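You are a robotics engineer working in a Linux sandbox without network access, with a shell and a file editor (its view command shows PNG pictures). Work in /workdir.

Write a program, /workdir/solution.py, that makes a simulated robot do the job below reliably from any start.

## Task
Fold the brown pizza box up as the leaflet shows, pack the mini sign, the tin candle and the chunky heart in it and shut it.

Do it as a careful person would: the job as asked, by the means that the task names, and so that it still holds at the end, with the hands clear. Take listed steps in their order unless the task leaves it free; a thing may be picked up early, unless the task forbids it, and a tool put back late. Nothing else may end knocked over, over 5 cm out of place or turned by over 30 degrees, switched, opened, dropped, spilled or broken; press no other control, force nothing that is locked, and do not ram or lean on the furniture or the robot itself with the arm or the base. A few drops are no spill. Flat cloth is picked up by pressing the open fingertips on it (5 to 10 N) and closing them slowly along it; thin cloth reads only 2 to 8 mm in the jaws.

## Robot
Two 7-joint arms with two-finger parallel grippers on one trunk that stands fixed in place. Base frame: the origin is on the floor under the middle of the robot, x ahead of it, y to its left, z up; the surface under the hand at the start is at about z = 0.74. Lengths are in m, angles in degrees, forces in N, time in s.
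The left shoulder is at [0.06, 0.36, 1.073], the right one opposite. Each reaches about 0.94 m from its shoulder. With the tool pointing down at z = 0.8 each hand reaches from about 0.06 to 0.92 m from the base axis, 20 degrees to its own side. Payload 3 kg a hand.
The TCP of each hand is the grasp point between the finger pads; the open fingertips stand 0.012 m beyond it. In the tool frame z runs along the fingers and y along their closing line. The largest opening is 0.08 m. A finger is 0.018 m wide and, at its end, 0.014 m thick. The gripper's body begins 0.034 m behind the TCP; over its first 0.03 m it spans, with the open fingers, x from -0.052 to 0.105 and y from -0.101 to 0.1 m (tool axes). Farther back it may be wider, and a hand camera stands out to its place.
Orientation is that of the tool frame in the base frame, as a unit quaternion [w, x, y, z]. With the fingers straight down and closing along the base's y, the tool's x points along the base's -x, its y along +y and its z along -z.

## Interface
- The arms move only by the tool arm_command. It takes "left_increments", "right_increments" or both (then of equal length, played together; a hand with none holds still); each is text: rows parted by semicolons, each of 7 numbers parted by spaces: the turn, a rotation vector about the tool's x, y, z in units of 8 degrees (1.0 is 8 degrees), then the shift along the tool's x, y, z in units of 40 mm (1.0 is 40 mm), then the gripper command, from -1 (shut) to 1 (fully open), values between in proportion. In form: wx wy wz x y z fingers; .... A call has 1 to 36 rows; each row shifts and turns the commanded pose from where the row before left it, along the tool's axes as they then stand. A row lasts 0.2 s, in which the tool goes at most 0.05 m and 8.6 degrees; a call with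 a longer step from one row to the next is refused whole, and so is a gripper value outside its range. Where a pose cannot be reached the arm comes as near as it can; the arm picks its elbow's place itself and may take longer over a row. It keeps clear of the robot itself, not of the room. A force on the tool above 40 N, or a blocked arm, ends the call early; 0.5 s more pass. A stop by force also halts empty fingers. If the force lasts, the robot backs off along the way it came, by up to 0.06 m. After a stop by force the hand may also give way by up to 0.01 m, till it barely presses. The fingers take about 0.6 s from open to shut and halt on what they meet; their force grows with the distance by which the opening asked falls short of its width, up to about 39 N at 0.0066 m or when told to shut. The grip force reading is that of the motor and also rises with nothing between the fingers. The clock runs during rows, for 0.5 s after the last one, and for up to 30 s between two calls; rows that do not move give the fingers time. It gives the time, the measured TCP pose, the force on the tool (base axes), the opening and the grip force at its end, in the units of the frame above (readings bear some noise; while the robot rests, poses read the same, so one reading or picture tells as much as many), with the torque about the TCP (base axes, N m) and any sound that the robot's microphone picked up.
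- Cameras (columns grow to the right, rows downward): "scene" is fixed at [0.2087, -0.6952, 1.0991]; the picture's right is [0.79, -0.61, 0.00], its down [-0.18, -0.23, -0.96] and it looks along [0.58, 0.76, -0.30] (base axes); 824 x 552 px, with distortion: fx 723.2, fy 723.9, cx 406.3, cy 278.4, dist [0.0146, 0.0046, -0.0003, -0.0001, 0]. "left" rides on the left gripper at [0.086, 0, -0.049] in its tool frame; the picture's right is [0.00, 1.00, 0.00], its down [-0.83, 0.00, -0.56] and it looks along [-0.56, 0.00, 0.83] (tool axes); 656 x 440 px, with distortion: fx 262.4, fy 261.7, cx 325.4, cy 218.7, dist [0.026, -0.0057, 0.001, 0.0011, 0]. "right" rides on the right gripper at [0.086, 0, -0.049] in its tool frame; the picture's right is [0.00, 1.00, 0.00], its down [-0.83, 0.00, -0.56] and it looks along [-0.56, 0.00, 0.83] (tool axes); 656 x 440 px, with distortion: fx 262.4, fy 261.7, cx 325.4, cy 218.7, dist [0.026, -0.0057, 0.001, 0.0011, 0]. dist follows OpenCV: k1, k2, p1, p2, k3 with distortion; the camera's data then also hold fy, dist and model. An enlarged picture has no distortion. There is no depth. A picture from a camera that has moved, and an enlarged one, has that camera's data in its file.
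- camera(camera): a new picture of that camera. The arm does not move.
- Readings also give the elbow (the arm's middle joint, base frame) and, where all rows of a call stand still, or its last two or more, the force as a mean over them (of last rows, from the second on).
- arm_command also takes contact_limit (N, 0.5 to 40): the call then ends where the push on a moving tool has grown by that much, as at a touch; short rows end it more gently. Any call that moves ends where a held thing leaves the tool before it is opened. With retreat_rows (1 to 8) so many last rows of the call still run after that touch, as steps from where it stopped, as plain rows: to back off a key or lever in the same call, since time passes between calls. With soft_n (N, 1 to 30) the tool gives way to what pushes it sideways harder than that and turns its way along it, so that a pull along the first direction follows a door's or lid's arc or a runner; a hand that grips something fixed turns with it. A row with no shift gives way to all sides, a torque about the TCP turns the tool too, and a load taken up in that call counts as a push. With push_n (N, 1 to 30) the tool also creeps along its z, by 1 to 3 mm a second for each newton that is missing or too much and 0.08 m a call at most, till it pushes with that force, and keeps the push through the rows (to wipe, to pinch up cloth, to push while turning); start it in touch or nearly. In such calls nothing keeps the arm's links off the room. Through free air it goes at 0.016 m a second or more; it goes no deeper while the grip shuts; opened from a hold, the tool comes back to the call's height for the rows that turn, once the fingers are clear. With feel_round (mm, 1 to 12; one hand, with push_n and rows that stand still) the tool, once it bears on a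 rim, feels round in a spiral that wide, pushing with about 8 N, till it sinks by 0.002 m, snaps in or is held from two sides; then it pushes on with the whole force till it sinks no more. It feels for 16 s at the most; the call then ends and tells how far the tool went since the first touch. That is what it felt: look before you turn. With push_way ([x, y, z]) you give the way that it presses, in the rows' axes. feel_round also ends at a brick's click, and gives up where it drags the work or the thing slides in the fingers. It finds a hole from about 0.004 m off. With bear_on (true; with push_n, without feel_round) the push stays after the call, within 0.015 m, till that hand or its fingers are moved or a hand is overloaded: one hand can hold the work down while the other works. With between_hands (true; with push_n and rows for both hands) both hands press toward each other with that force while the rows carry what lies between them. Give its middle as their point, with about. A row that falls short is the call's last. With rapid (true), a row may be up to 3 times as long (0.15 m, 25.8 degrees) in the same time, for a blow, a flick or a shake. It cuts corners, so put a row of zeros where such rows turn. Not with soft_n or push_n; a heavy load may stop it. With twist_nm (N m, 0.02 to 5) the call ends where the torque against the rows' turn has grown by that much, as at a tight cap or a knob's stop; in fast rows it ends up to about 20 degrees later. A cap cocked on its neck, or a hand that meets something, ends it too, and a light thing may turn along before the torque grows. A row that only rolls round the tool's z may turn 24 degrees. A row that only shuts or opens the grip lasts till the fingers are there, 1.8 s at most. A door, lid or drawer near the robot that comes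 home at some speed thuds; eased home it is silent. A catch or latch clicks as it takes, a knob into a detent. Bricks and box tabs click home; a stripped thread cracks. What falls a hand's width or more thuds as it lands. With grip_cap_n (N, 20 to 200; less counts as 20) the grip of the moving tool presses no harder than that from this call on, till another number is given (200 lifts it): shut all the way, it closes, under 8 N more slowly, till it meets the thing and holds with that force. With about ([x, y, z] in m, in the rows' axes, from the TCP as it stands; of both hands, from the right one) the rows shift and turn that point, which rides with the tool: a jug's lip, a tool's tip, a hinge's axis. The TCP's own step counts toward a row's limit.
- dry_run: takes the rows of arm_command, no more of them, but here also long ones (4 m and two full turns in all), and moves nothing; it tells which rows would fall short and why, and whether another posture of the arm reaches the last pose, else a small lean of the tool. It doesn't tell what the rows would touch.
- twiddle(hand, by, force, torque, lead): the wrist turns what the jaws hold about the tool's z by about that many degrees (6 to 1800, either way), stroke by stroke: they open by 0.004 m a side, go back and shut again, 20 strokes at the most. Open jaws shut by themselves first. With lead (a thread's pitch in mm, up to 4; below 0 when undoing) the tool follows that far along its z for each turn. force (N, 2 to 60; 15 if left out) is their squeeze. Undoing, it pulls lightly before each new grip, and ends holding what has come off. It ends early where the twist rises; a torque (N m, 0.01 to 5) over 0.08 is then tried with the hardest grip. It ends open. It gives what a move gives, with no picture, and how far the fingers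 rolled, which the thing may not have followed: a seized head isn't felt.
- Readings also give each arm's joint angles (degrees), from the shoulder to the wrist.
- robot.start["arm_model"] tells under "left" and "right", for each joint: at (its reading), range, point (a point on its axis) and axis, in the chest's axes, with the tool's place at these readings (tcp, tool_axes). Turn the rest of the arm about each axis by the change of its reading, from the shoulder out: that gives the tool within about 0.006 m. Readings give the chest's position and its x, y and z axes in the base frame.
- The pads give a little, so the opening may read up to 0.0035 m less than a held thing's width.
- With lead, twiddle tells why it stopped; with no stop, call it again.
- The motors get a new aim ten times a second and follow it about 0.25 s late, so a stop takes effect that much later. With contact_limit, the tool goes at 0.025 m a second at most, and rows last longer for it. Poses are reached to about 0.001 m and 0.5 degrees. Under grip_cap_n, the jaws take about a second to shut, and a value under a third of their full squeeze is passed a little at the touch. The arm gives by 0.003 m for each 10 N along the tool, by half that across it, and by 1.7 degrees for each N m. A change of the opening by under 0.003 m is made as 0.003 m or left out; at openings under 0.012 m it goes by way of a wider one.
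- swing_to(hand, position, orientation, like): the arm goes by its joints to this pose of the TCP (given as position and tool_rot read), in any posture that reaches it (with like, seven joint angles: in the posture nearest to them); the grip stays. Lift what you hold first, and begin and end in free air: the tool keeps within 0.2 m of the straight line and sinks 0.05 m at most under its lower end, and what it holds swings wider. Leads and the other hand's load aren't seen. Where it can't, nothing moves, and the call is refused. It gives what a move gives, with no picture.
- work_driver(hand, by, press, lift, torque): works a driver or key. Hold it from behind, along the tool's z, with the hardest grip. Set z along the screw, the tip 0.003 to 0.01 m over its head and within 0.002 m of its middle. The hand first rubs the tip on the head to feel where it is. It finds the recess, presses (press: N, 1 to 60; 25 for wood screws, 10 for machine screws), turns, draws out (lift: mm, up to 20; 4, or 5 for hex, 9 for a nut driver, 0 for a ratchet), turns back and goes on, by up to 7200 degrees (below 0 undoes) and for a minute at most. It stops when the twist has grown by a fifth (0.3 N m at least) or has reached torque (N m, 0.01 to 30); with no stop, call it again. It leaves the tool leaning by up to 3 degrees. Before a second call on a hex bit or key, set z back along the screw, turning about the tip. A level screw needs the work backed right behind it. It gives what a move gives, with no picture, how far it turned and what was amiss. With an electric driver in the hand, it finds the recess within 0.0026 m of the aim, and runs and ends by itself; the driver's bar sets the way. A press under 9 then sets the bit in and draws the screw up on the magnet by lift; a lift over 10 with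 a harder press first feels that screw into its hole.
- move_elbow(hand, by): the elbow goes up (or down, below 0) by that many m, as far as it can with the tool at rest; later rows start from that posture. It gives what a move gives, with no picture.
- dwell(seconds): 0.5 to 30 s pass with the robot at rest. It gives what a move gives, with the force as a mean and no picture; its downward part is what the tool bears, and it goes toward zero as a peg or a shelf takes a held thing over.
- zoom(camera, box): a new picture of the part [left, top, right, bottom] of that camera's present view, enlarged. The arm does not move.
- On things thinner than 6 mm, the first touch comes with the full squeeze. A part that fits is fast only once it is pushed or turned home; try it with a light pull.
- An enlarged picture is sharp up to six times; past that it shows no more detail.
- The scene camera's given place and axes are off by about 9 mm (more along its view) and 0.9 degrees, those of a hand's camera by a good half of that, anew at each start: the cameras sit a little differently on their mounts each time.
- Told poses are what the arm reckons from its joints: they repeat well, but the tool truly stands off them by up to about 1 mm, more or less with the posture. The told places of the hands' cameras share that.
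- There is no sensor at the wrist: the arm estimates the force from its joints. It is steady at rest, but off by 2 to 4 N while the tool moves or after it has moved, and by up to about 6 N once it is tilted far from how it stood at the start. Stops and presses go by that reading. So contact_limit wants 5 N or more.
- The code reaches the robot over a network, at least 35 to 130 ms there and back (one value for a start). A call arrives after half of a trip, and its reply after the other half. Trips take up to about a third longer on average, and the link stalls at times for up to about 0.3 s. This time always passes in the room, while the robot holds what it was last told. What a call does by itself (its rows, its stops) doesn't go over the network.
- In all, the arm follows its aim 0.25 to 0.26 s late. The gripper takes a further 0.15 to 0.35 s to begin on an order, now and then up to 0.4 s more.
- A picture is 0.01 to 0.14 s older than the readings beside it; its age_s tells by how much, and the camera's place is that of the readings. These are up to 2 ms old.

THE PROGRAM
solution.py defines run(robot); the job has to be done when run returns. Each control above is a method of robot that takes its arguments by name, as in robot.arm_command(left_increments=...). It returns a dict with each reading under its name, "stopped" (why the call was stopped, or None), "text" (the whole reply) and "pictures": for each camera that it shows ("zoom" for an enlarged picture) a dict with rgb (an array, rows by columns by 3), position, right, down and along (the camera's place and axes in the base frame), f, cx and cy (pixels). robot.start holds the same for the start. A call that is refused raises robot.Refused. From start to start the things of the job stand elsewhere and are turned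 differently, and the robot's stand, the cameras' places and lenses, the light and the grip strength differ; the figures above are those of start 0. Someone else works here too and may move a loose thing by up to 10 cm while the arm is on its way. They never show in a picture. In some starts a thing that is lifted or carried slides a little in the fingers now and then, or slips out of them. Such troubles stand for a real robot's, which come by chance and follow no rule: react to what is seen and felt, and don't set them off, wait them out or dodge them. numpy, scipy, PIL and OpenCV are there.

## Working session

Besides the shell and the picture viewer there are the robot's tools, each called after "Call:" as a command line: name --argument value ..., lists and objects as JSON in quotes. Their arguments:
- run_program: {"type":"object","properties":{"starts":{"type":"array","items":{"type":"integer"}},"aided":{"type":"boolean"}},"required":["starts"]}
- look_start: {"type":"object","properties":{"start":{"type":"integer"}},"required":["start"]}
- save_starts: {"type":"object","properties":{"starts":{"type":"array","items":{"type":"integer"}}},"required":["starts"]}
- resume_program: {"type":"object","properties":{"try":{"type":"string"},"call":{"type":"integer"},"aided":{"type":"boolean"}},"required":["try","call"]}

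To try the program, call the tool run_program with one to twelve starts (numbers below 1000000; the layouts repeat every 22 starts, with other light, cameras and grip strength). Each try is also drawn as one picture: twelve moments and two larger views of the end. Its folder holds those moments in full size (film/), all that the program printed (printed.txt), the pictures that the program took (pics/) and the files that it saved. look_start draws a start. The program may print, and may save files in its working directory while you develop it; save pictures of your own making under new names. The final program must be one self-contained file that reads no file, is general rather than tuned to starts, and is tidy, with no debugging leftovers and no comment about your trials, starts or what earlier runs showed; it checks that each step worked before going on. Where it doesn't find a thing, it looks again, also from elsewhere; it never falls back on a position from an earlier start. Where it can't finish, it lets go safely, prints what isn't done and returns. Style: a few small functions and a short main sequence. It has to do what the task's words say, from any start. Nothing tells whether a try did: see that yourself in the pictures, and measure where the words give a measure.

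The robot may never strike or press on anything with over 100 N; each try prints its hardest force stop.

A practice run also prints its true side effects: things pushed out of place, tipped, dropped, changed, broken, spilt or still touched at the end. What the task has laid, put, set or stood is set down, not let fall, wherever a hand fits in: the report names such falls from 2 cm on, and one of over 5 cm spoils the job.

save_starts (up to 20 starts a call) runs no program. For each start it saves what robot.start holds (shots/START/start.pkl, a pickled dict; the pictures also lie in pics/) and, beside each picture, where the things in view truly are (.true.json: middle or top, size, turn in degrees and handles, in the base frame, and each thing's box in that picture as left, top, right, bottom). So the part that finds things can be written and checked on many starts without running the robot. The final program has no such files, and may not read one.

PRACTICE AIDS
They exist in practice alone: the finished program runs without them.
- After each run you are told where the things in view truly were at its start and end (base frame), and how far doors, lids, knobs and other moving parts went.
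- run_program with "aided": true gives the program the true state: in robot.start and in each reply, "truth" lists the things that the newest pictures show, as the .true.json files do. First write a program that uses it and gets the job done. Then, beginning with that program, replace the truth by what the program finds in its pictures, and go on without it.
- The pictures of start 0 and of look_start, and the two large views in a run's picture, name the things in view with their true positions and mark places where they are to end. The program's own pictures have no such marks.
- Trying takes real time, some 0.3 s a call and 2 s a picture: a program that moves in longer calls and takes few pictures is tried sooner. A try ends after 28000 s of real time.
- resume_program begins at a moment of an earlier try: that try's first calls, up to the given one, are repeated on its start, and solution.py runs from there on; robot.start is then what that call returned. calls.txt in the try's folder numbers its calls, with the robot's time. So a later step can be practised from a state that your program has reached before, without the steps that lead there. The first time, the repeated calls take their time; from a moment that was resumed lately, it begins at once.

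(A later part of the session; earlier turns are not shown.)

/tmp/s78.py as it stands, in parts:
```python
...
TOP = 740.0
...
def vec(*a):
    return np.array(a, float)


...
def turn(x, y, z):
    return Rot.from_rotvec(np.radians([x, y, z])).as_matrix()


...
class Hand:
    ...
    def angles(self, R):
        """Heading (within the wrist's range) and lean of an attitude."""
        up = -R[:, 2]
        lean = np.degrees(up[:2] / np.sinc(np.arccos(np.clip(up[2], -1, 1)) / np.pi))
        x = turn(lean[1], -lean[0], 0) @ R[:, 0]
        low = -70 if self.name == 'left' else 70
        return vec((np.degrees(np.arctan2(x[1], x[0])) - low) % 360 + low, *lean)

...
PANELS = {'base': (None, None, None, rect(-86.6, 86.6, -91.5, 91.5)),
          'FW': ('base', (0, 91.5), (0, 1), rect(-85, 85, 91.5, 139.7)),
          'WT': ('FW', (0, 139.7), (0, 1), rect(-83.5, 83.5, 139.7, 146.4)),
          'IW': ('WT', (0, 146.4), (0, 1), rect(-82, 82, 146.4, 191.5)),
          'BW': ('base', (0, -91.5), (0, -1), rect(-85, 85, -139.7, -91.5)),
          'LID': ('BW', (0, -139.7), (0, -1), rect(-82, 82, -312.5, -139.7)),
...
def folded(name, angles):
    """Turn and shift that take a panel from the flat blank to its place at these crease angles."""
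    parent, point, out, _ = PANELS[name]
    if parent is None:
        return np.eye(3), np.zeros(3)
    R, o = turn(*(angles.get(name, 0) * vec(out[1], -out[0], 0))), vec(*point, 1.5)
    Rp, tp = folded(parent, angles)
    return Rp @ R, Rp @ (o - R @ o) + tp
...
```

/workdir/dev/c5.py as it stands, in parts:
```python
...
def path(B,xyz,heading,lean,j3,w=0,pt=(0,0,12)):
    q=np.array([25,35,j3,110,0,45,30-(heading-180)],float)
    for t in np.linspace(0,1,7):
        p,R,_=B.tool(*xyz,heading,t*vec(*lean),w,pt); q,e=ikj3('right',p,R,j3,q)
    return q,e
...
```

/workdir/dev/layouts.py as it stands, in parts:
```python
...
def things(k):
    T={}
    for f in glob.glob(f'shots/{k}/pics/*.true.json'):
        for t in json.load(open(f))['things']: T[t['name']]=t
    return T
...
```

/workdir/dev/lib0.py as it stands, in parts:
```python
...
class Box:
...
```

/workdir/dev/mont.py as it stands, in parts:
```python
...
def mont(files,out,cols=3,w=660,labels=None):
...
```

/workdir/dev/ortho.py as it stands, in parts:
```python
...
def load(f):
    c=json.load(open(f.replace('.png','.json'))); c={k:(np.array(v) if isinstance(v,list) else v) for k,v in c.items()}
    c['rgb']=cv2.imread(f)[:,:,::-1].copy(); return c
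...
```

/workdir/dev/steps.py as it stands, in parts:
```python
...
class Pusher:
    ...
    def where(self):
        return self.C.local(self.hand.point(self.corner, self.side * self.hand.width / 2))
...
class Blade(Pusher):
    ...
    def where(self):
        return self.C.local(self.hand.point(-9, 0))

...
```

```bash
cd /workdir; cat dev/layouts.py; cat dev/ortho.py; cat dev/top.py; cat dev/mont.py; cat solution.py | tail -30
```

```text
import json,glob,numpy as np,sys
sys.path.insert(0,'dev')
from lib0 import *
def things(k):
    T={}
    for f in glob.glob(f'shots/{k}/pics/*.true.json'):
        for t in json.load(open(f))['things']: T[t['name']]=t
    return T
if __name__=='__main__':
  for k in range(22):
    T=things(k); B=Box(list(T.values()))
    rel=lambda n: (np.round(B.R.T@(np.array(T[n]['centre'])-B.o)*1000)[:2].astype(int).tolist() if n in T else None)
    L=T.get('box leaflet')
    print(k,np.round(B.o[:2],3),round(B.yaw,1),'leaf',(L['centre'][:2],L['yaw']+90) if L else None,rel('box leaflet'),'heart',rel('chunky heart'),'sign',rel('mini sign'),'candle',rel('tin candle'))
import cv2,json,numpy as np
def load(f):
    c=json.load(open(f.replace('.png','.json'))); c={k:(np.array(v) if isinstance(v,list) else v) for k,v in c.items()}
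    c['rgb']=cv2.imread(f)[:,:,::-1].copy(); return c
def project(c,P):
    d=P-c['position']; z=d@c['along']; x=d@c['right']/z; y=d@c['down']/z
    if 'dist' in c:
        k1,k2,p1,p2,k3=c['dist']; r=x*x+y*y; f=1+k1*r+k2*r*r+k3*r**3
        x,y=x*f+2*p1*x*y+p2*(r+2*x*x), y*f+p1*(r+2*y*y)+2*p2*x*y
    return np.stack([x*c['f']+c['cx'],y*c.get('fy',c['f'])+c['cy']],-1)
import sys; sys.path.insert(0,'dev')
from ortho import *
S=0.004
def top(files):
    xs=np.arange(1.2,0.3,-S); ys=np.arange(0.65,-0.65,-S)
    X,Y=np.meshgrid(xs,ys,indexing='ij'); P=np.stack([X,Y,0*X+0.74],-1)
    out=np.zeros(X.shape+(3,),np.uint8)
    for f in files:
        c=load(f); uv=project(c,P).astype(np.float32); h,w=c['rgb'].shape[:2]
        ok=((P-c['position'])@c['along']>0.05)&(uv[...,0]>0)&(uv[...,0]<w-1)&(uv[...,1]>0)&(uv[...,1]<(h-1 if 'scene' in f else h*0.7))
        im=cv2.remap(c['rgb'],uv[...,0],uv[...,1],cv2.INTER_LINEAR); out[ok]=im[ok]
    for x in np.arange(0.4,1.2,0.1): out[int((1.2-x)/S),::6]=(255,0,255)
    for y in np.arange(-0.6,0.61,0.2): out[::6,int((0.65-y)/S)]=(255,0,255)
    return out[:,:,::-1].copy()
ims=[]
for k in range(22):
    im=top([f'shots/{k}/pics/000_{c}.png' for c in ('left','right','scene')]); cv2.putText(im,str(k),(5,20),0,0.7,(0,255,255),2); ims.append(im)
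ims+=[0*ims[0]]*3
cv2.imwrite('dev/m1.jpg',np.vstack([np.hstack(ims[i:i+5]) for i in range(0,25,5)]))
import sys,cv2,numpy as np
def mont(files,out,cols=3,w=660,labels=None):
    ims=[]
    for i,f in enumerate(files):
        im=cv2.imread(f) if isinstance(f,str) else f
        s=w/im.shape[1]
        im=cv2.resize(im,None,fx=s,fy=s,interpolation=cv2.INTER_AREA if s<1 else cv2.INTER_CUBIC)
        l=labels[i] if labels else (f[-40:] if isinstance(f,str) else str(i))
        cv2.putText(im,l,(5,18),0,0.55,(0,0,0),3);cv2.putText(im,l,(5,18),0,0.55,(0,255,255),1)
        ims.append(im)
    h=max(i.shape[0] for i in ims)
    rows=(len(ims)+cols-1)//cols
    M=np.zeros((rows*h,cols*w,3),np.uint8)
    for i,im in enumerate(ims):
        M[i//cols*h:i//cols*h+im.shape[0],i%cols*w:i%cols*w+im.shape[1]]=im[:,:w]
    cv2.imwrite(out,M)
if __name__=='__main__':
    mont(sys.argv[4:],sys.argv[1],int(sys.argv[2]),int(sys.argv[3]))
        hand.go((vec(*hand.p[:2], TOP + 280), None, None), (p + vec(0, 0, 100), A, w), (p, A, w))
    peek(robot, '  ready', R, B=B)
    both([(wall, lid, 40, out) for out in (25, 12, 4)] + [(wall, lid, a, -3 * (a - 40) / 55) for a in np.linspace(40, 95, 8)]); peek(robot, '  squeezed', R, B=B)
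    def stage(total):
        b = np.interp(total, (wall + lid, 140), (wall, 88))
        return b, total - b, 95, -3
    for lo, hi in ((wall + lid, 105), (105, 135), (135, 159)):
        both([stage(t) for t in np.linspace(lo, hi, 9)[1:]]); peek(robot, '  total %d' % hi, R, B=B)
    both([(88, 71, 95, out) for out in (3, 10, 30, 50)]); peek(robot, '  let go', R, B=B)
    together(L, R, [[(h.p + vec(0, 0, z), None, None) for z in (30, 60, 90)] for h in (L, R)])

def shut(robot, L, R, B):
    def at(t): return lid_pose(B, 88, t - 88, 20, 50)
    def edge(y, z): return B.tool(-30, y, z, 90, (0, 32), 0, (-9, 0, 12))
    R.go(at(140), at(155)); R.go(at(164), STILL, step=5); peek(robot, '  164', R, B=B)
    L.go(edge(130, 150), edge(120, 67)); L.go(edge(76, 67), STILL, step=6); peek(robot, '  pushed', L, B=B)
    R.go(at(171), STILL, step=4); peek(robot, '  171', R, B=B)
    L.go(edge(100, 70), edge(130, 130), step=10); peek(robot, '  L away', L, B=B)
    R.go(at(176), at(182), STILL, step=4); peek(robot, '  182', R, B=B); heard(R)
    R.go((R.p + vec(0, 0, 10), None, None), step=3); peek(robot, '  eased', R, B=B)
    R.go((R.p + vec(0, 0, 90), None, None), step=20); peek(robot, '  eased', R, B=B)
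    robot.dwell(seconds=20); peek(robot, '  later')
import pickle
def run(robot):
    L,R=Hand(robot,'left'),Hand(robot,'right'); W=Frame(0,0,0); out=[]
    for x,y,z,h in ((560,210,260,180),(650,290,250,90),(640,190,290,10)):
        L.go(W.tool(x,y,z,h)); R.go(W.tool(x,-y-40,z,360-h))
        for c in ('left','right'):
            r=robot.camera(camera=c); out.append((c,r))
    pickle.dump([(c,dict(r)) for c,r in out],open('survey.pkl','wb'))
```

```bash
cd /workdir; ls runs | tail -30; ls shots/0 shots/0/pics; cat shots/0/pics/*right*.true.json | head -80
```

```text
056_start6
057_start6
058_start6
059_start6
060_start6
061_start6
062_start6
063_start6
064_start6
065_start6
066_start6
067_start6
068_start6
069_start6
070_start6
071_start6
072_start6
073_start6
074_start6
075_start6
076_start6
077_start6
078_start6
079_start6
080_start6
081_start13
081_start15
081_start19
081_start2
081_start4
shots/0:
pics
start.pkl

shots/0/pics:
000_left.json
000_left.png
000_left.true.json
000_right.json
000_right.png
000_right.true.json
000_scene.json
000_scene.png
000_scene.true.json
{"time_s": 0.0, "things": [{"name": "brown pizza box", "centre": [0.717, 0.069, 0.741], "size": [0.173, 0.183, 0.003], "yaw": 166.0, "tilt": 0, "foot_top_z": [0.74, 0.743], "box": [465, 118, 657, 249]}, {"name": "mini sign", "centre": [0.622, -0.329, 0.751], "size": [0.09, 0.05, 0.022], "yaw": 2.0, "tilt": 0, "foot_top_z": [0.74, 0.762], "box": [254, 94, 304, 169]}, {"name": "brown pizza box inside", "top": [0.717, 0.068, 0.743], "size": [0.146, 0.146], "yaw": 166.0}, {"name": "tin candle", "centre": [0.753, -0.321, 0.756], "size": [0.053, 0.053, 0.032], "yaw": -12.0, "tilt": 0, "foot_top_z": [0.74, 0.772], "box": [275, 200, 311, 238]}, {"name": "chunky heart", "centre": [0.87, 0.33, 0.75], "size":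 [0.056, 0.051, 0.02], "yaw": -91.0, "tilt": 0, "foot_top_z": [0.74, 0.76], "box": [638, 261, 661, 285]}, {"name": "brown pizza box right front ear", "centre": [0.639, 0.211, 0.741], "handles": [[0.649, 0.232, 0.741]], "moves": "turns", "axis": [0.97, -0.25, 0.0], "pivot": [0.631, 0.182, 0.741], "now": -0.0, "shut_open": [90.0, 0.0]}, {"name": "brown pizza box right side", "centre": [0.61, 0.097, 0.741], "moves": "turns", "axis": [0.25, 0.97, 0.0], "pivot": [0.633, 0.091, 0.741], "now": 0.0, "shut_open": [90.0, 0.0], "box": [539, 79, 661, 153]}, {"name": "brown pizza box lid flap", "centre": [0.635, -0.252, 0.741], "handles": [[0.632, -0.264, 0.741]], "moves": "turns", "axis": [-0.97, 0.25, 0.0], "pivot": [0.64, -0.233, 0.741], "now": 0.0, "shut_open": [90.0, 0.0], "box": [313, 83, 372, 192]}, {"name": "brown pizza box lid", "centre": [0.661, -0.15, 0.741], "moves": "turns", "axis": [-0.97, 0.25, 0.0], "pivot": [0.683, -0.066, 0.741], "now": 0.0, "shut_open": [90.0, 0.0], "box": [336, 77, 502, 218]}, {"name": "brown pizza box right back ear", "centre": [0.582, -0.015, 0.741], "handles": [[0.581, -0.036, 0.741]], "moves": "turns", "axis": [-0.97, 0.25, 0.0], "pivot": [0.588, 0.012, 0.741], "now": 0.0, "shut_open": [90.0, 0.0], "box": [502, 73, 567, 119]}, {"name": "brown pizza box right lid wing", "centre": [0.563, -0.128, 0.741], "handles": [[0.547, -0.135, 0.741]], "moves": "turns", "axis": [0.25, 0.97, 0.0], "pivot": [0.582, -0.13, 0.741], "now": 0.0, "shut_open": [90.0, 0.0], "box": [378, 44, 501, 115]}, {"name": "brown pizza box front wall", "centre": [0.746, 0.182, 0.741], "moves": "turns", "axis": [0.97, -0.25, 0.0], "pivot": [0.74, 0.158, 0.741], "now": -0.0, "shut_open": [90.0, 0.0], "box": [563, 153, 661, 254]}, {"name": "brown pizza box wall top", "centre": [0.753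, 0.208, 0.741], "moves": "turns", "axis": [0.97, -0.25, 0.0], "pivot": [0.752, 0.205, 0.741], "now": -0.0, "shut_open": [90.0, 0.0], "box": [588, 186, 661, 253]}, {"name": "brown pizza box inner wall", "centre": [0.76, 0.234, 0.741], "handles": [[0.763, 0.249, 0.741]], "moves": "turns", "axis": [0.97, -0.25, 0.0], "pivot": [0.754, 0.211, 0.741], "now": 0.0, "shut_open": [90.0, 0.0], "box": [592, 190, 661, 257]}, {"name": "brown pizza box left lid wing", "centre": [0.758, -0.178, 0.741], "handles": [[0.768, -0.192, 0.741]], "moves": "turns", "axis": [-0.25, -0.97, 0.0], "pivot": [0.74, -0.17, 0.741], "now": 0.0, "shut_open": [90.0, 0.0], "box": [341, 196, 436, 232]}, {"name": "brown pizza box back wall", "centre": [0.688, -0.043, 0.741], "moves": "turns", "axis": [-0.97, 0.25, 0.0], "pivot": [0.694, -0.019, 0.741], "now": -0.0, "shut_open": [90.0, 0.0], "box": [438, 110, 538, 226]}]}
```

```bash
cd /workdir; python3 - <<'E'
import sys; sys.path.insert(0,'dev')
from layouts import *
for k in range(22):
    T=things(k); B=Box(list(T.values()))
    g=lambda n: (tuple(int(round(v*1000)) for v in T[n]['centre'][:2])+(int(T[n]['yaw']),)) if n in T else None
    print(k,np.round(B.o[:2]*1000).astype(int),round(B.yaw),'leaf',g('box leaflet'),'H',g('chunky heart'),'S',g('mini sign'),'C',g('tin candle'), [n for n in T if not n.startswith('brown') and n not in ('box leaflet','chunky heart','mini sign','tin candle')])
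E
python3 dev/top.py
```

```text
0 [717  69] -14 leaf None H (870, 330, -91) S (622, -329, 2) C (753, -321, -12) []
1 [655  13] -29 leaf None H (795, 261, -158) S (562, -413, 77) C (686, -428, 11) []
2 [710 163] -15 leaf None H (875, 364, 29) S (580, -242, -24) C (814, -269, 53) []
3 [686 124] 3 leaf None H (555, 321, -93) S (883, -270, 90) C (520, -265, -45) ['tea towel']
4 [ 723 -142] 5 leaf None H (829, 226, -1) S (576, -480, -153) C (553, -352, 82) []
5 [674 -13] 9 leaf None H (719, 238, 158) S (636, -451, -148) C (804, -434, -43) []
6 [574  95] 3 leaf None H (659, 348, 83) S (618, -327, -92) C (844, -317, -105) []
7 [677   2] 5 leaf None H (797, 251, -23) S (704, -484, -45) C (903, -381, -3) []
8 [713   7] 6 leaf None H (644, 253, 78) S (608, -370, 36) C (925, -337, -84) []
9 [656 148] 12 leaf None H (753, 411, 79) S (626, -232, 38) C (899, -216, -74) []
10 [617  45] 22 leaf None H (566, 319, -93) S (566, -315, 147) C (848, -297, -69) []
11 [666  22] 23 leaf None H (661, 318, 42) S (590, -268, -66) C (913, -368, -59) []
12 [659 -11] 18 leaf None H (773, 315, 115) S (594, -384, 166) C (584, -283, 114) []
13 [676  15] -31 leaf None H (757, 307, -155) S (700, -331, -66) C (948, -297, -77) []
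14 [695  56] -4 leaf None H (904, 314, 3) S (638, -411, 47) C (736, -363, -15) []
15 [679  94] -5 leaf None H (629, 358, 23) S (866, -297, 38) C (505, -264, 85) []
16 [625  67] 4 leaf None H (729, 365, 143) S (512, -321, 81) C (848, -257, 54) []
17 [687 -59] 18 leaf None H (640, 240, 174) S (563, -312, -73) C (874, -439, 0) []
18 [663 115] 8 leaf None H (600, 362, 81) S (574, -286, -113) C (907, -268, -127) []
19 [608  16] 7 leaf None H (712, 261, -158) S (538, -375, -118) C (875, -310, -101) []
20 [697  58] -4 leaf None H (816, 318, -15) S (622, -367, 48) C (921, -348, 166) []
21 [665  54] 4 leaf None H (674, 330, 87) S (921, -336, -136) C (696, -377, -150) []
```

View /workdir/dev/m1.jpg

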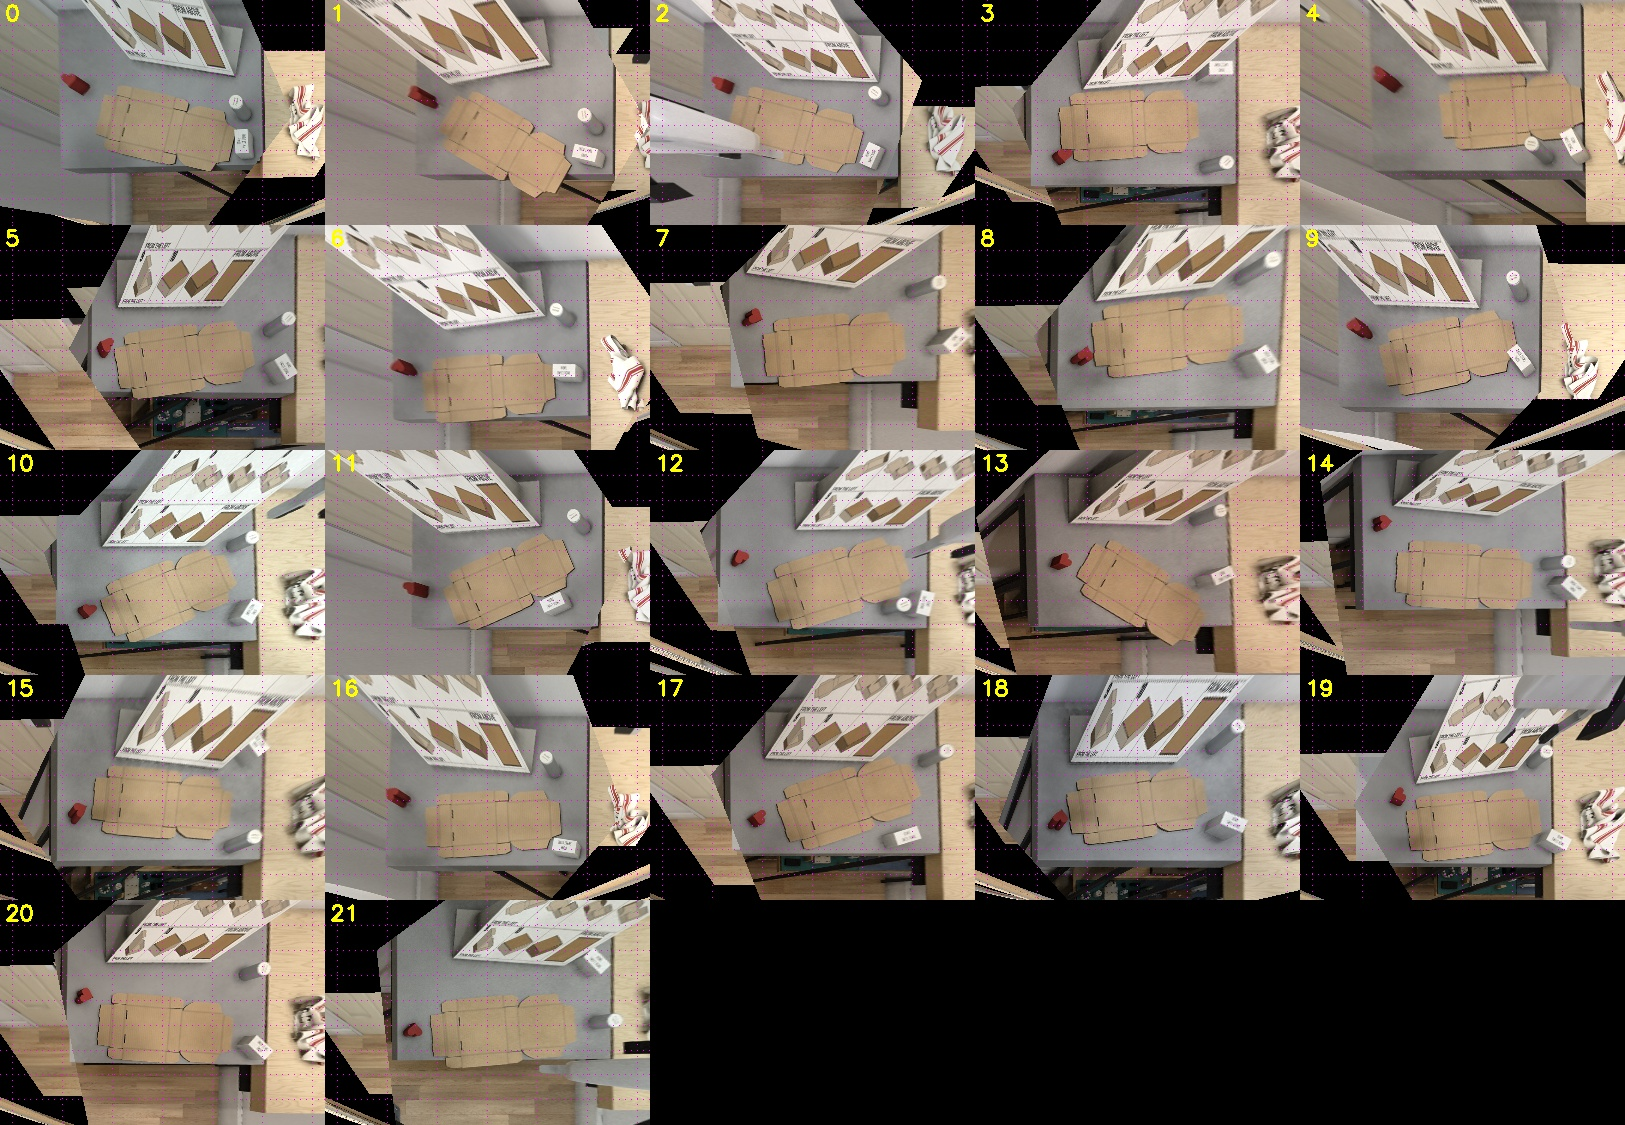

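```bash
cd /workdir; python3 - <<'E'
import pickle,cv2,numpy as np,sys
sys.path.insert(0,'dev')
from mont import mont
ims=[]
for k in (2,15):
    S=pickle.load(open(f'runs/081_start{k}/survey.pkl','rb'))
    c,r=S[0]; p=r['pictures'][c]; im=p['rgb']
    print(k,{a:(np.round(b,3).tolist() if a not in('rgb','model') else '') for a,b in p.items()})
    ims.append(im[:,:,::-1].copy())
    f=im.astype(float); d=np.clip((f[...,0]-f[...,2])*2.5+40,0,255).astype(np.uint8)
    ims.append(cv2.cvtColor(d,cv2.COLOR_GRAY2BGR))
mont(ims,'dev/m1.jpg',2,820)
E
```

```text
2 {'position': [0.473, 0.21, 1.061], 'right': [-0.0, 1.0, -0.0], 'down': [0.827, 0.0, 0.562], 'along': [0.562, 0.0, -0.827], 'f': 262.4, 'cx': 325.4, 'cy': 218.7, 'fy': 261.7, 'dist': [0.026, -0.006, 0.001, 0.001, 0.0], 'model': '', 'age_s': 0.024, 'rgb': ''}
15 {'position': [0.474, 0.21, 1.062], 'right': [-0.001, 1.0, -0.001], 'down': [0.828, 0.001, 0.562], 'along': [0.562, -0.0, -0.828], 'f': 262.4, 'cx': 325.4, 'cy': 218.7, 'fy': 261.7, 'dist': [0.026, -0.006, 0.001, 0.001, 0.0], 'model': '', 'age_s': 0.083, 'rgb': ''}
```

View /workdir/dev/m1.jpg

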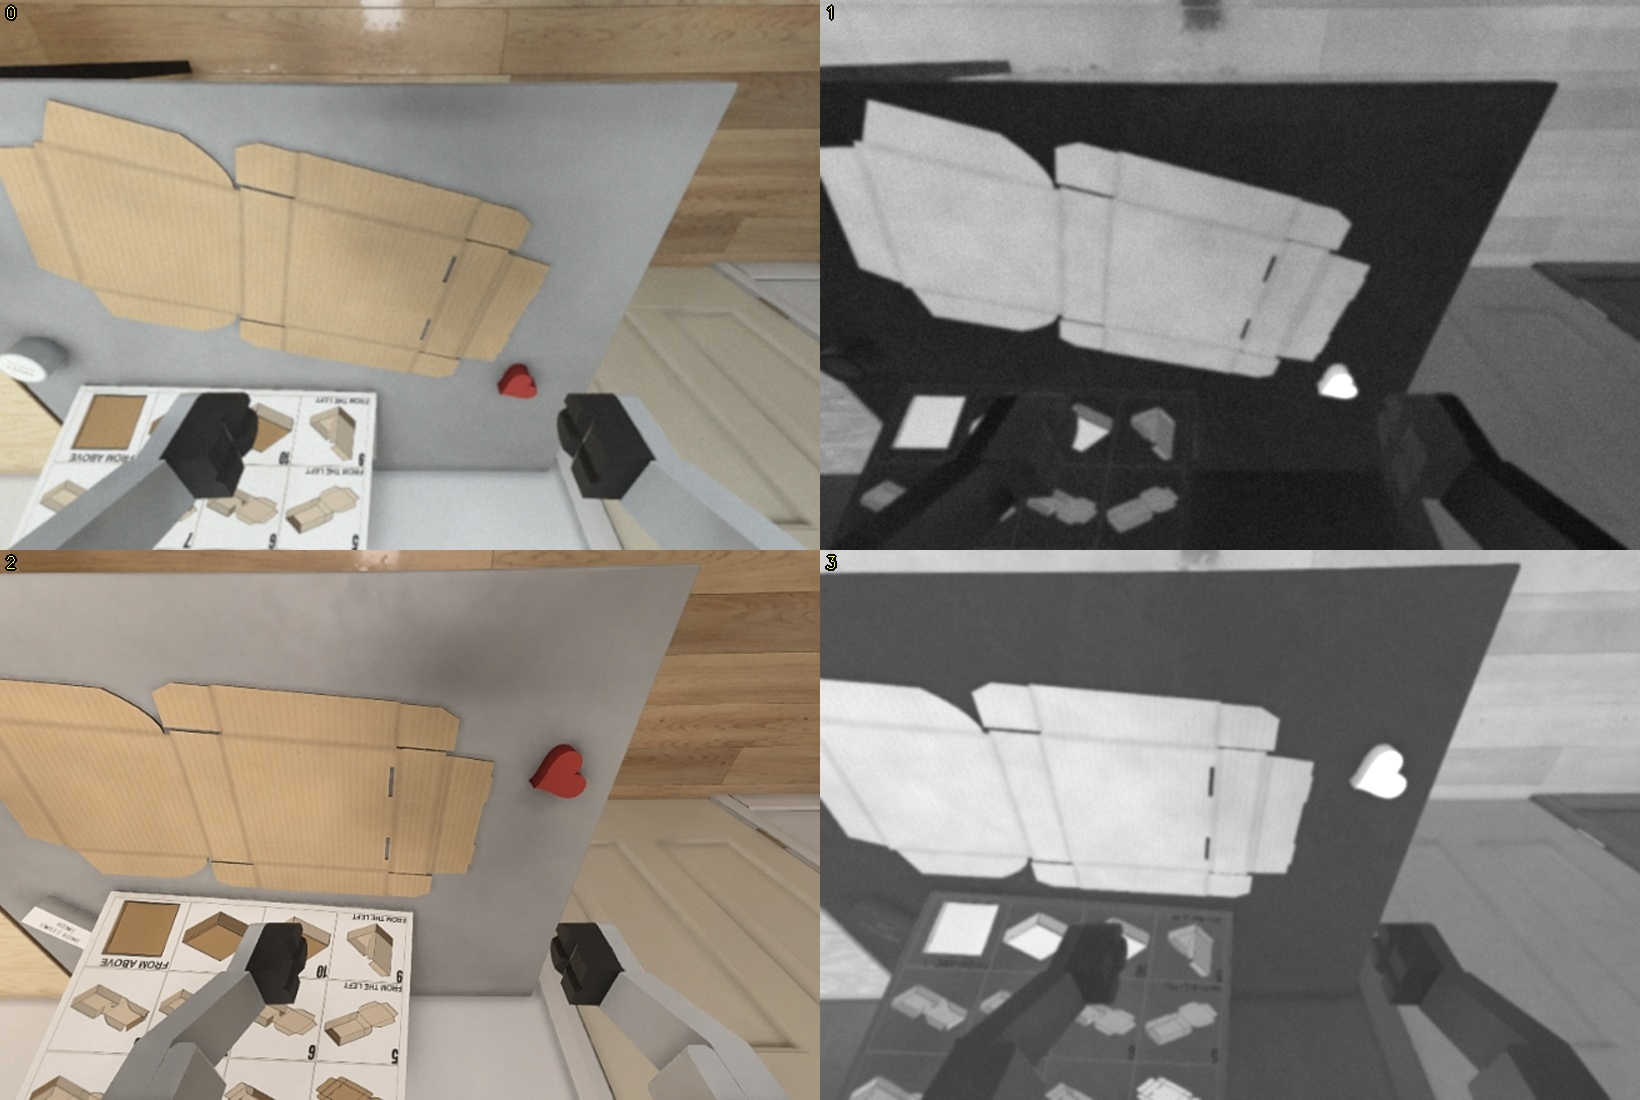

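```bash
cd /workdir; python3 - <<'E'
import pickle,cv2,numpy as np,sys
for k in (2,4,13,15,19):
    S=pickle.load(open(f'runs/081_start{k}/survey.pkl','rb'))
    T={}
    for c,r in S:
        for t in r['truth']: T[t['name']]=t
    print(k,[(n,t.get('centre'),t.get('size'),t.get('yaw')) for n,t in T.items() if not n.startswith('brown')])
E
ls runs/081_start2; cat runs/081_start2/printed.txt | tail -5; grep -rn leaflet runs/081_start2/*.txt runs/081_start2/*.json | cut -c1-300 | head
```

```text
2 [('mini sign', [0.58, -0.242, 0.751], [0.09, 0.05, 0.022], -24.0), ('tin candle', [0.814, -0.269, 0.756], [0.053, 0.053, 0.032], 53.0), ('chunky heart', [0.875, 0.364, 0.75], [0.056, 0.051, 0.02], 29.0), ('tea towel', [0.658, -0.507, 0.757], None, None)]
4 [('mini sign', [0.576, -0.48, 0.751], [0.09, 0.05, 0.022], -153.0), ('tin candle', [0.553, -0.352, 0.756], [0.053, 0.053, 0.032], 82.0), ('chunky heart', [0.829, 0.226, 0.75], [0.056, 0.051, 0.02], -1.0)]
13 [('mini sign', [0.7, -0.331, 0.751], [0.09, 0.05, 0.022], -66.0), ('tin candle', [0.948, -0.297, 0.756], [0.053, 0.053, 0.032], -77.0), ('chunky heart', [0.757, 0.307, 0.75], [0.056, 0.051, 0.02], -155.0), ('tea towel', [0.658, -0.607, 0.757], None, None)]
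15 [('mini sign', [0.866, -0.297, 0.751], [0.09, 0.05, 0.022], 38.0), ('tin candle', [0.505, -0.264, 0.756], [0.053, 0.053, 0.032], 85.0), ('chunky heart', [0.629, 0.358, 0.75], [0.056, 0.051, 0.02], 23.0), ('tea towel', [0.608, -0.557, 0.757], None, None)]
19 [('mini sign', [0.538, -0.375, 0.751], [0.09, 0.05, 0.022], -118.0), ('tin candle', [0.875, -0.31, 0.756], [0.053, 0.053, 0.032], -101.0), ('chunky heart', [0.712, 0.261, 0.75], [0.056, 0.051, 0.02], -158.0), ('tea towel', [0.608, -0.557, 0.757], None, None)]
calls.txt
film
film.png
pics
printed.txt
solution.py
survey.pklgrep: runs/081_start2/*.json: No such file or directory
```

```bash
cd /workdir; cat > dev/vis.py <<'E'


# ---------------------------------------------------------------- seeing

class View:
    """A hand camera's picture, with its colours measured against the table's grey."""

    def __init__(self, picture, mount):
        self.mount = mount
        self.eye, self.axes = vec(*picture['position']) * 1000, np.array([picture[k] for k in ('right', 'down', 'along')])
        self.f, self.c = vec(picture['f'], picture['fy']), vec(picture['cx'], picture['cy'])
        K = vec([self.f[0], 0, self.c[0]], [0, self.f[1], self.c[1]], [0, 0, 1])
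        rgb = cv2.undistort(picture['rgb'], K, vec(*picture['dist'])).astype(np.float32) + 1
        rgb = cv2.GaussianBlur(rgb, (0, 0), 0.8)
        sample = self.plan(rgb, np.arange(560, 900, 8), np.arange(-400, 330, 8), 0).reshape(-1, 3)
        sample = sample[sample.min(1) > 50]
        warmth = sample[:, 0] / sample[:, 2]
        grey = np.median(sample[warmth < np.percentile(warmth, 10) + 0.1], 0)
        self.rgb = rgb / grey
        self.light = self.rgb.mean(2)
        self.brown = self.rgb[..., 0] - self.rgb[..., 2]

    def pixel(self, P, mount=None):
        mount = self.mount if mount is None else mount
        q = (P - self.eye) @ self.axes.T @ turn(*mount[:3]) + mount[3:]
        return q[..., :2] / np.maximum(q[..., 2:], 1) * self.f + self.c

    def ground(self, uv):
        """Where the rays through these pixels meet the table's plane."""
        back = turn(*self.mount[:3]).T @ self.axes
        eye = self.eye - self.mount[3:] @ back
        ray = np.concatenate([(uv - self.c) / self.f, np.ones_like(uv[..., :1])], -1) @ back
        return eye + ray * (TOP - eye[2]) / np.minimum(ray[..., 2:], -0.01)

    @staticmethod
    def read(image, uv):
        """The image at these pixels; NaN at its rim and among the fingers."""
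        values = cv2.remap(image, uv.astype(np.float32), None, cv2.INTER_LINEAR)
        values[~((uv > (12, 8)) & (uv < (image.shape[1] - 12, 0.7 * image.shape[0]))).all(-1)] = np.nan
        return values

    def plan(self, image, xs, ys, z):
        """The image as a map of the level z above the table."""
        return self.read(image, self.pixel(np.stack(np.meshgrid(xs, ys, [TOP + z], indexing='ij'), -1)[:, :, 0]))


def fill(shape, polygons):
    mask = np.zeros(shape, np.float32)
    for polygon in polygons:
        cv2.fillPoly(mask, [np.round(np.clip(polygon, -2000, 2000) * 16).astype(np.int32)], 1, shift=4)
    return mask


class Box(Frame):
    """Where the box is, and how far each of its creases is bent."""

    def __init__(self, x, y, yaw, angles=()):
        super().__init__(x, y, yaw)
        self.angles = dict(angles)

    def panel(self, name, points):
        R, t = folded(name, self.angles)
        return (points @ R.T + t) @ self.R.T + self.o

    def faces(self, view):
        """Each panel's outline, on the face that is turned to the camera."""
        for name, (*_, outline) in PANELS.items():
            under, over = self.panel(name, vec((*outline[0], 0), (*outline[0], 3)))
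            yield name, np.c_[outline, np.full(len(outline), 3.0 * ((view.eye - over) @ (over - under) > 0))]

    def mask(self, view):
        return fill(view.light.shape, [view.pixel(self.panel(*face)) for face in self.faces(view)])


def edge_marks(view, box, table, reach):
    """For points on the box's silhouette: the panel, the point, where its edge is seen, and the way across it."""
    mask, steps, marks = box.mask(view), np.arange(-reach - 2, reach + 2.1, 0.5), []
    for name, face in box.faces(view):
        ends = np.roll(face, -1, 0)
        counts = np.linalg.norm(ends - face, axis=1).astype(int) // 6
        points = np.concatenate([a + (b - a) * (np.arange(n)[:, None] + 1) / (n + 1) for a, b, n in zip(face, ends, counts)])
        uv = view.pixel(box.panel(name, points))
        along = view.pixel(box.panel(name, points + 0.01 * np.repeat(ends - face, counts, 0))) - uv
        across = along[:, ::-1] * (1, -1) / (np.linalg.norm(along, axis=1, keepdims=True) + 1e-9)
        cover = view.read(mask, uv[:, None] + across[:, None] * vec(-4, -2, 2, 4)[:, None])
        across *= np.where(cover[:, :1] > 0.5, 1, -1)
        rim = (cover[:, 0] == cover[:, 1]) & (cover[:, 2] == cover[:, 3]) & (abs(cover[:, 0] - cover[:, 3]) == 1)
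        brown = view.read(view.brown, uv[:, None] + across[:, None] * steps[:, None])
        fall = np.nan_to_num(brown[:, :-8] - brown[:, 8:])
        slope = np.nan_to_num(brown[:, :-1] - brown[:, 1:])
        i = fall.argmax(1)
        weights = np.maximum(slope, 0) ** 2 * (abs(np.arange(len(steps) - 1) - i[:, None] - 3.5) < 5)
        found = weights @ (steps[1:] - 0.25) / (weights.sum(1) + 1e-9)
        keep = rim & np.isfinite(brown).all(1) & table.holds(view.ground(uv + 5 * across))
        marks.append((name, points[keep], (uv + across * found[:, None])[keep], across[keep], fall.max(1)[keep] > 0.12))
    return marks


def fit_box(views, box, table, mounts=(), reaches=(10, 5, 3)):
    """Fit the box, and on request the cameras' mounts, to the edges seen. Also gives the share of edges that agree."""
    creases = list(box.angles)
    start = vec(*box.o[:2], box.yaw, *box.angles.values(), *np.ravel(mounts))
    spread = vec(20, 20, 5, *[8] * len(creases), *[0.5, 0.5, 0.5, 4, 4, 4] * len(mounts))

    def state(x):
        for mount, value in zip(mounts, x[3 + len(creases):].reshape(-1, 6)):
            mount[:] = value
        return Box(*x[:3], zip(creases, x[3:]))

    def misses(x):
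        box = state(x)
        return np.concatenate([((view.pixel(box.panel(name, points)) - seen) * across).sum(1)[clear]
                               for view, some in zip(views, marks) for name, points, seen, across, clear in some if clear.any()] + [[]])

    x = start
    for reach in reaches:
        marks = [edge_marks(view, state(x), table, reach) for view in views]
        x = least_squares(lambda x: np.r_[misses(x), (x - start) / spread], x, loss='cauchy', f_scale=reach / 5, x_scale=spread, max_nfev=8).x
    agree = (abs(misses(x)) < 1.5).sum() / max(50, sum(len(mark[1]) for some in marks for mark in some))
    return state(x), agree


class Table:
    def __init__(self, near, right, left):
        self.near, self.right, self.left = near, right, left

    def holds(self, P, margin=0):
        return (P[..., 0] > self.near + margin) & (P[..., 1] > self.right + margin) & (P[..., 1] < self.left - margin)


def find_blank(views):
    """The place and turn at which the flat blank's shape best matches the brown that is seen."""
    xs, ys = np.arange(150, 1200, 5), np.arange(-750, 750, 5)
    brown = np.fmin.reduce([view.plan(view.brown / view.light, xs, ys, 3) for view in views])
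    brown = np.nan_to_num(np.clip(brown / 0.15 - 1.5, -1, 1))
    best = []
    for yaw in range(-180, 180, 2):
        inside = fill((161, 161), [(outline @ turn(0, 0, yaw)[:2, :2].T)[:, ::-1] / 5 + 80 for *_, outline in PANELS.values()])
        rim = cv2.dilate(inside, np.ones((9, 9))) - inside
        _, score, _, (j, i) = cv2.minMaxLoc(cv2.matchTemplate(brown, inside / inside.sum() - rim / rim.sum(), cv2.TM_CCORR))
        best.append((score, xs[i + 80], ys[j + 80], yaw))
    return max(best)
E
cat > dev/off.py <<'E'
import pickle,time,sys,warnings
from scipy.optimize import least_squares
for f in ('lib2','dbg','vis'): exec(open(f'/workdir/dev/{f}.py').read())
sys.path.insert(0,'/workdir/dev')
from mont import mont
def survey(path):
    S=pickle.load(open(path,'rb')); M={'left':np.zeros(6),'right':np.zeros(6)}
    T={t['name']:t for c,r in S for t in r['truth']}
    return [View(r['pictures'][c],M[c]) for c,r in S],M,T
def exact(T):
    A,B=[],[]
    for n,t in T.items():
        if not n.startswith('brown'): continue
        n=n[16:]
        if n=='': A.append((0,0)); B.append(t['centre'][:2])
        P={'right side':(-86.6,0),'left side':(86.6,0),'front wall':(0,91.5),'back wall':(0,-91.5),'wall top':(0,139.7),'inner wall':(0,146.4),'lid':(0,-139.7),'lid flap':(0,-312.5)}
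        if n in P: A.append(P[n]); B.append(t['pivot'][:2])
    A,B=np.array(A),np.array(B)*1000; a,b=A-A.mean(0),B-B.mean(0)
    yaw=np.degrees(np.arctan2((a[:,0]*b[:,1]-a[:,1]*b[:,0]).sum(),(a*b).sum()))
    return vec(*(B.mean(0)-turn(0,0,yaw)[:2,:2]@A.mean(0)),yaw)
E
cat > dev/t1.py <<'E'
exec(open('/workdir/dev/off.py').read())
np.set_printoptions(precision=2)
acc=[]
EDGE={2:510,4:545,13:520,15:450,19:470}
for k in (2,4,13,15,19):
    V,M,T=survey(f'runs/081_start{k}/survey.pkl'); t=time.time()
    s,*p=find_blank(V); t1=time.time()
    tab=Table(EDGE[k]+15,-420,400)
    B,ag=fit_box(V,Box(*p),tab,list(M.values()),(12,6,3,3))
    print(k,'%.2f'%s,p,vec(*B.o[:2],B.yaw)-exact(T),'%.2f'%ag,M,'%.1f %.1f'%(t1-t,time.time()-t1))
    X,Y=np.meshgrid(np.arange(-150,150,0.4),np.arange(-365,210,0.4),indexing='ij')
    P=np.stack([X,Y,0*X+3],-1)@B.R.T+B.o
    for v in V:
        im=v.read(v.rgb,v.pixel(P)); im[~tab.holds(P)]=np.nan; im[np.linalg.norm(P-v.eye,axis=-1)>430]=np.nan; acc.append(im)
m=np.nanmedian(acc,0); np.save('dev/mean.npy',m)
im=np.clip(np.nan_to_num(m)*150,0,255).astype(np.uint8)[:,:,::-1].copy()
for *_,o in PANELS.values(): cv2.polylines(im,[np.round((np.array(o)+(150,365))[:,::-1]/0.4*16).astype(np.int32)],True,(255,0,0),1,cv2.LINE_AA,4)
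cv2.imwrite('dev/m1.png',im)
E
python3 dev/t1.py
```

```text
2 1.57 [np.int64(715), np.int64(165), -16] [-0.47  1.07  0.27] 0.78 {'left': array([  0.13,   0.28,  -0.26,   1.21,  -1.95, -13.51]), 'right': array([  1.64,  -0.12,  -0.15,   2.33, -19.21, -10.15])} 0.4 1.2
4 1.46 [np.int64(715), np.int64(-145), 6] [0.57 1.09 0.25] 0.81 {'left': array([-0.28, -0.14, -0.38,  0.67, -4.85, -0.99]), 'right': array([-0.17,  0.03, -0.43, -1.65, -5.17,  4.41])} 0.4 1.0
13 1.43 [np.int64(680), np.int64(15), -34] [ 0.07  0.59 -0.19] 0.84 {'left': array([ 0.42, -0.65, -0.11, -1.56,  3.73, -5.58]), 'right': array([ 0.66,  0.02, -0.36, -1.62,  1.81,  1.6 ])} 0.4 1.2
15 1.47 [np.int64(685), np.int64(95), -6] [-0.75 -1.31 -0.02] 0.77 {'left': array([-0.46, -0.7 ,  0.44,  5.28, -1.61,  7.04]), 'right': array([ 0.23, -0.2 ,  0.13,  5.14, -7.37,  7.01])} 0.4 1.4
19 1.60 [np.int64(610), np.int64(20), 6] [ 0.46 -0.2   0.08] 0.83 {'left': array([ 0.77,  0.05,  0.28, -2.59,  0.77, -2.06]), 'right': array([-0.05, -0.19,  0.06, -2.84, -0.23,  8.59])} 0.4 1.5
```

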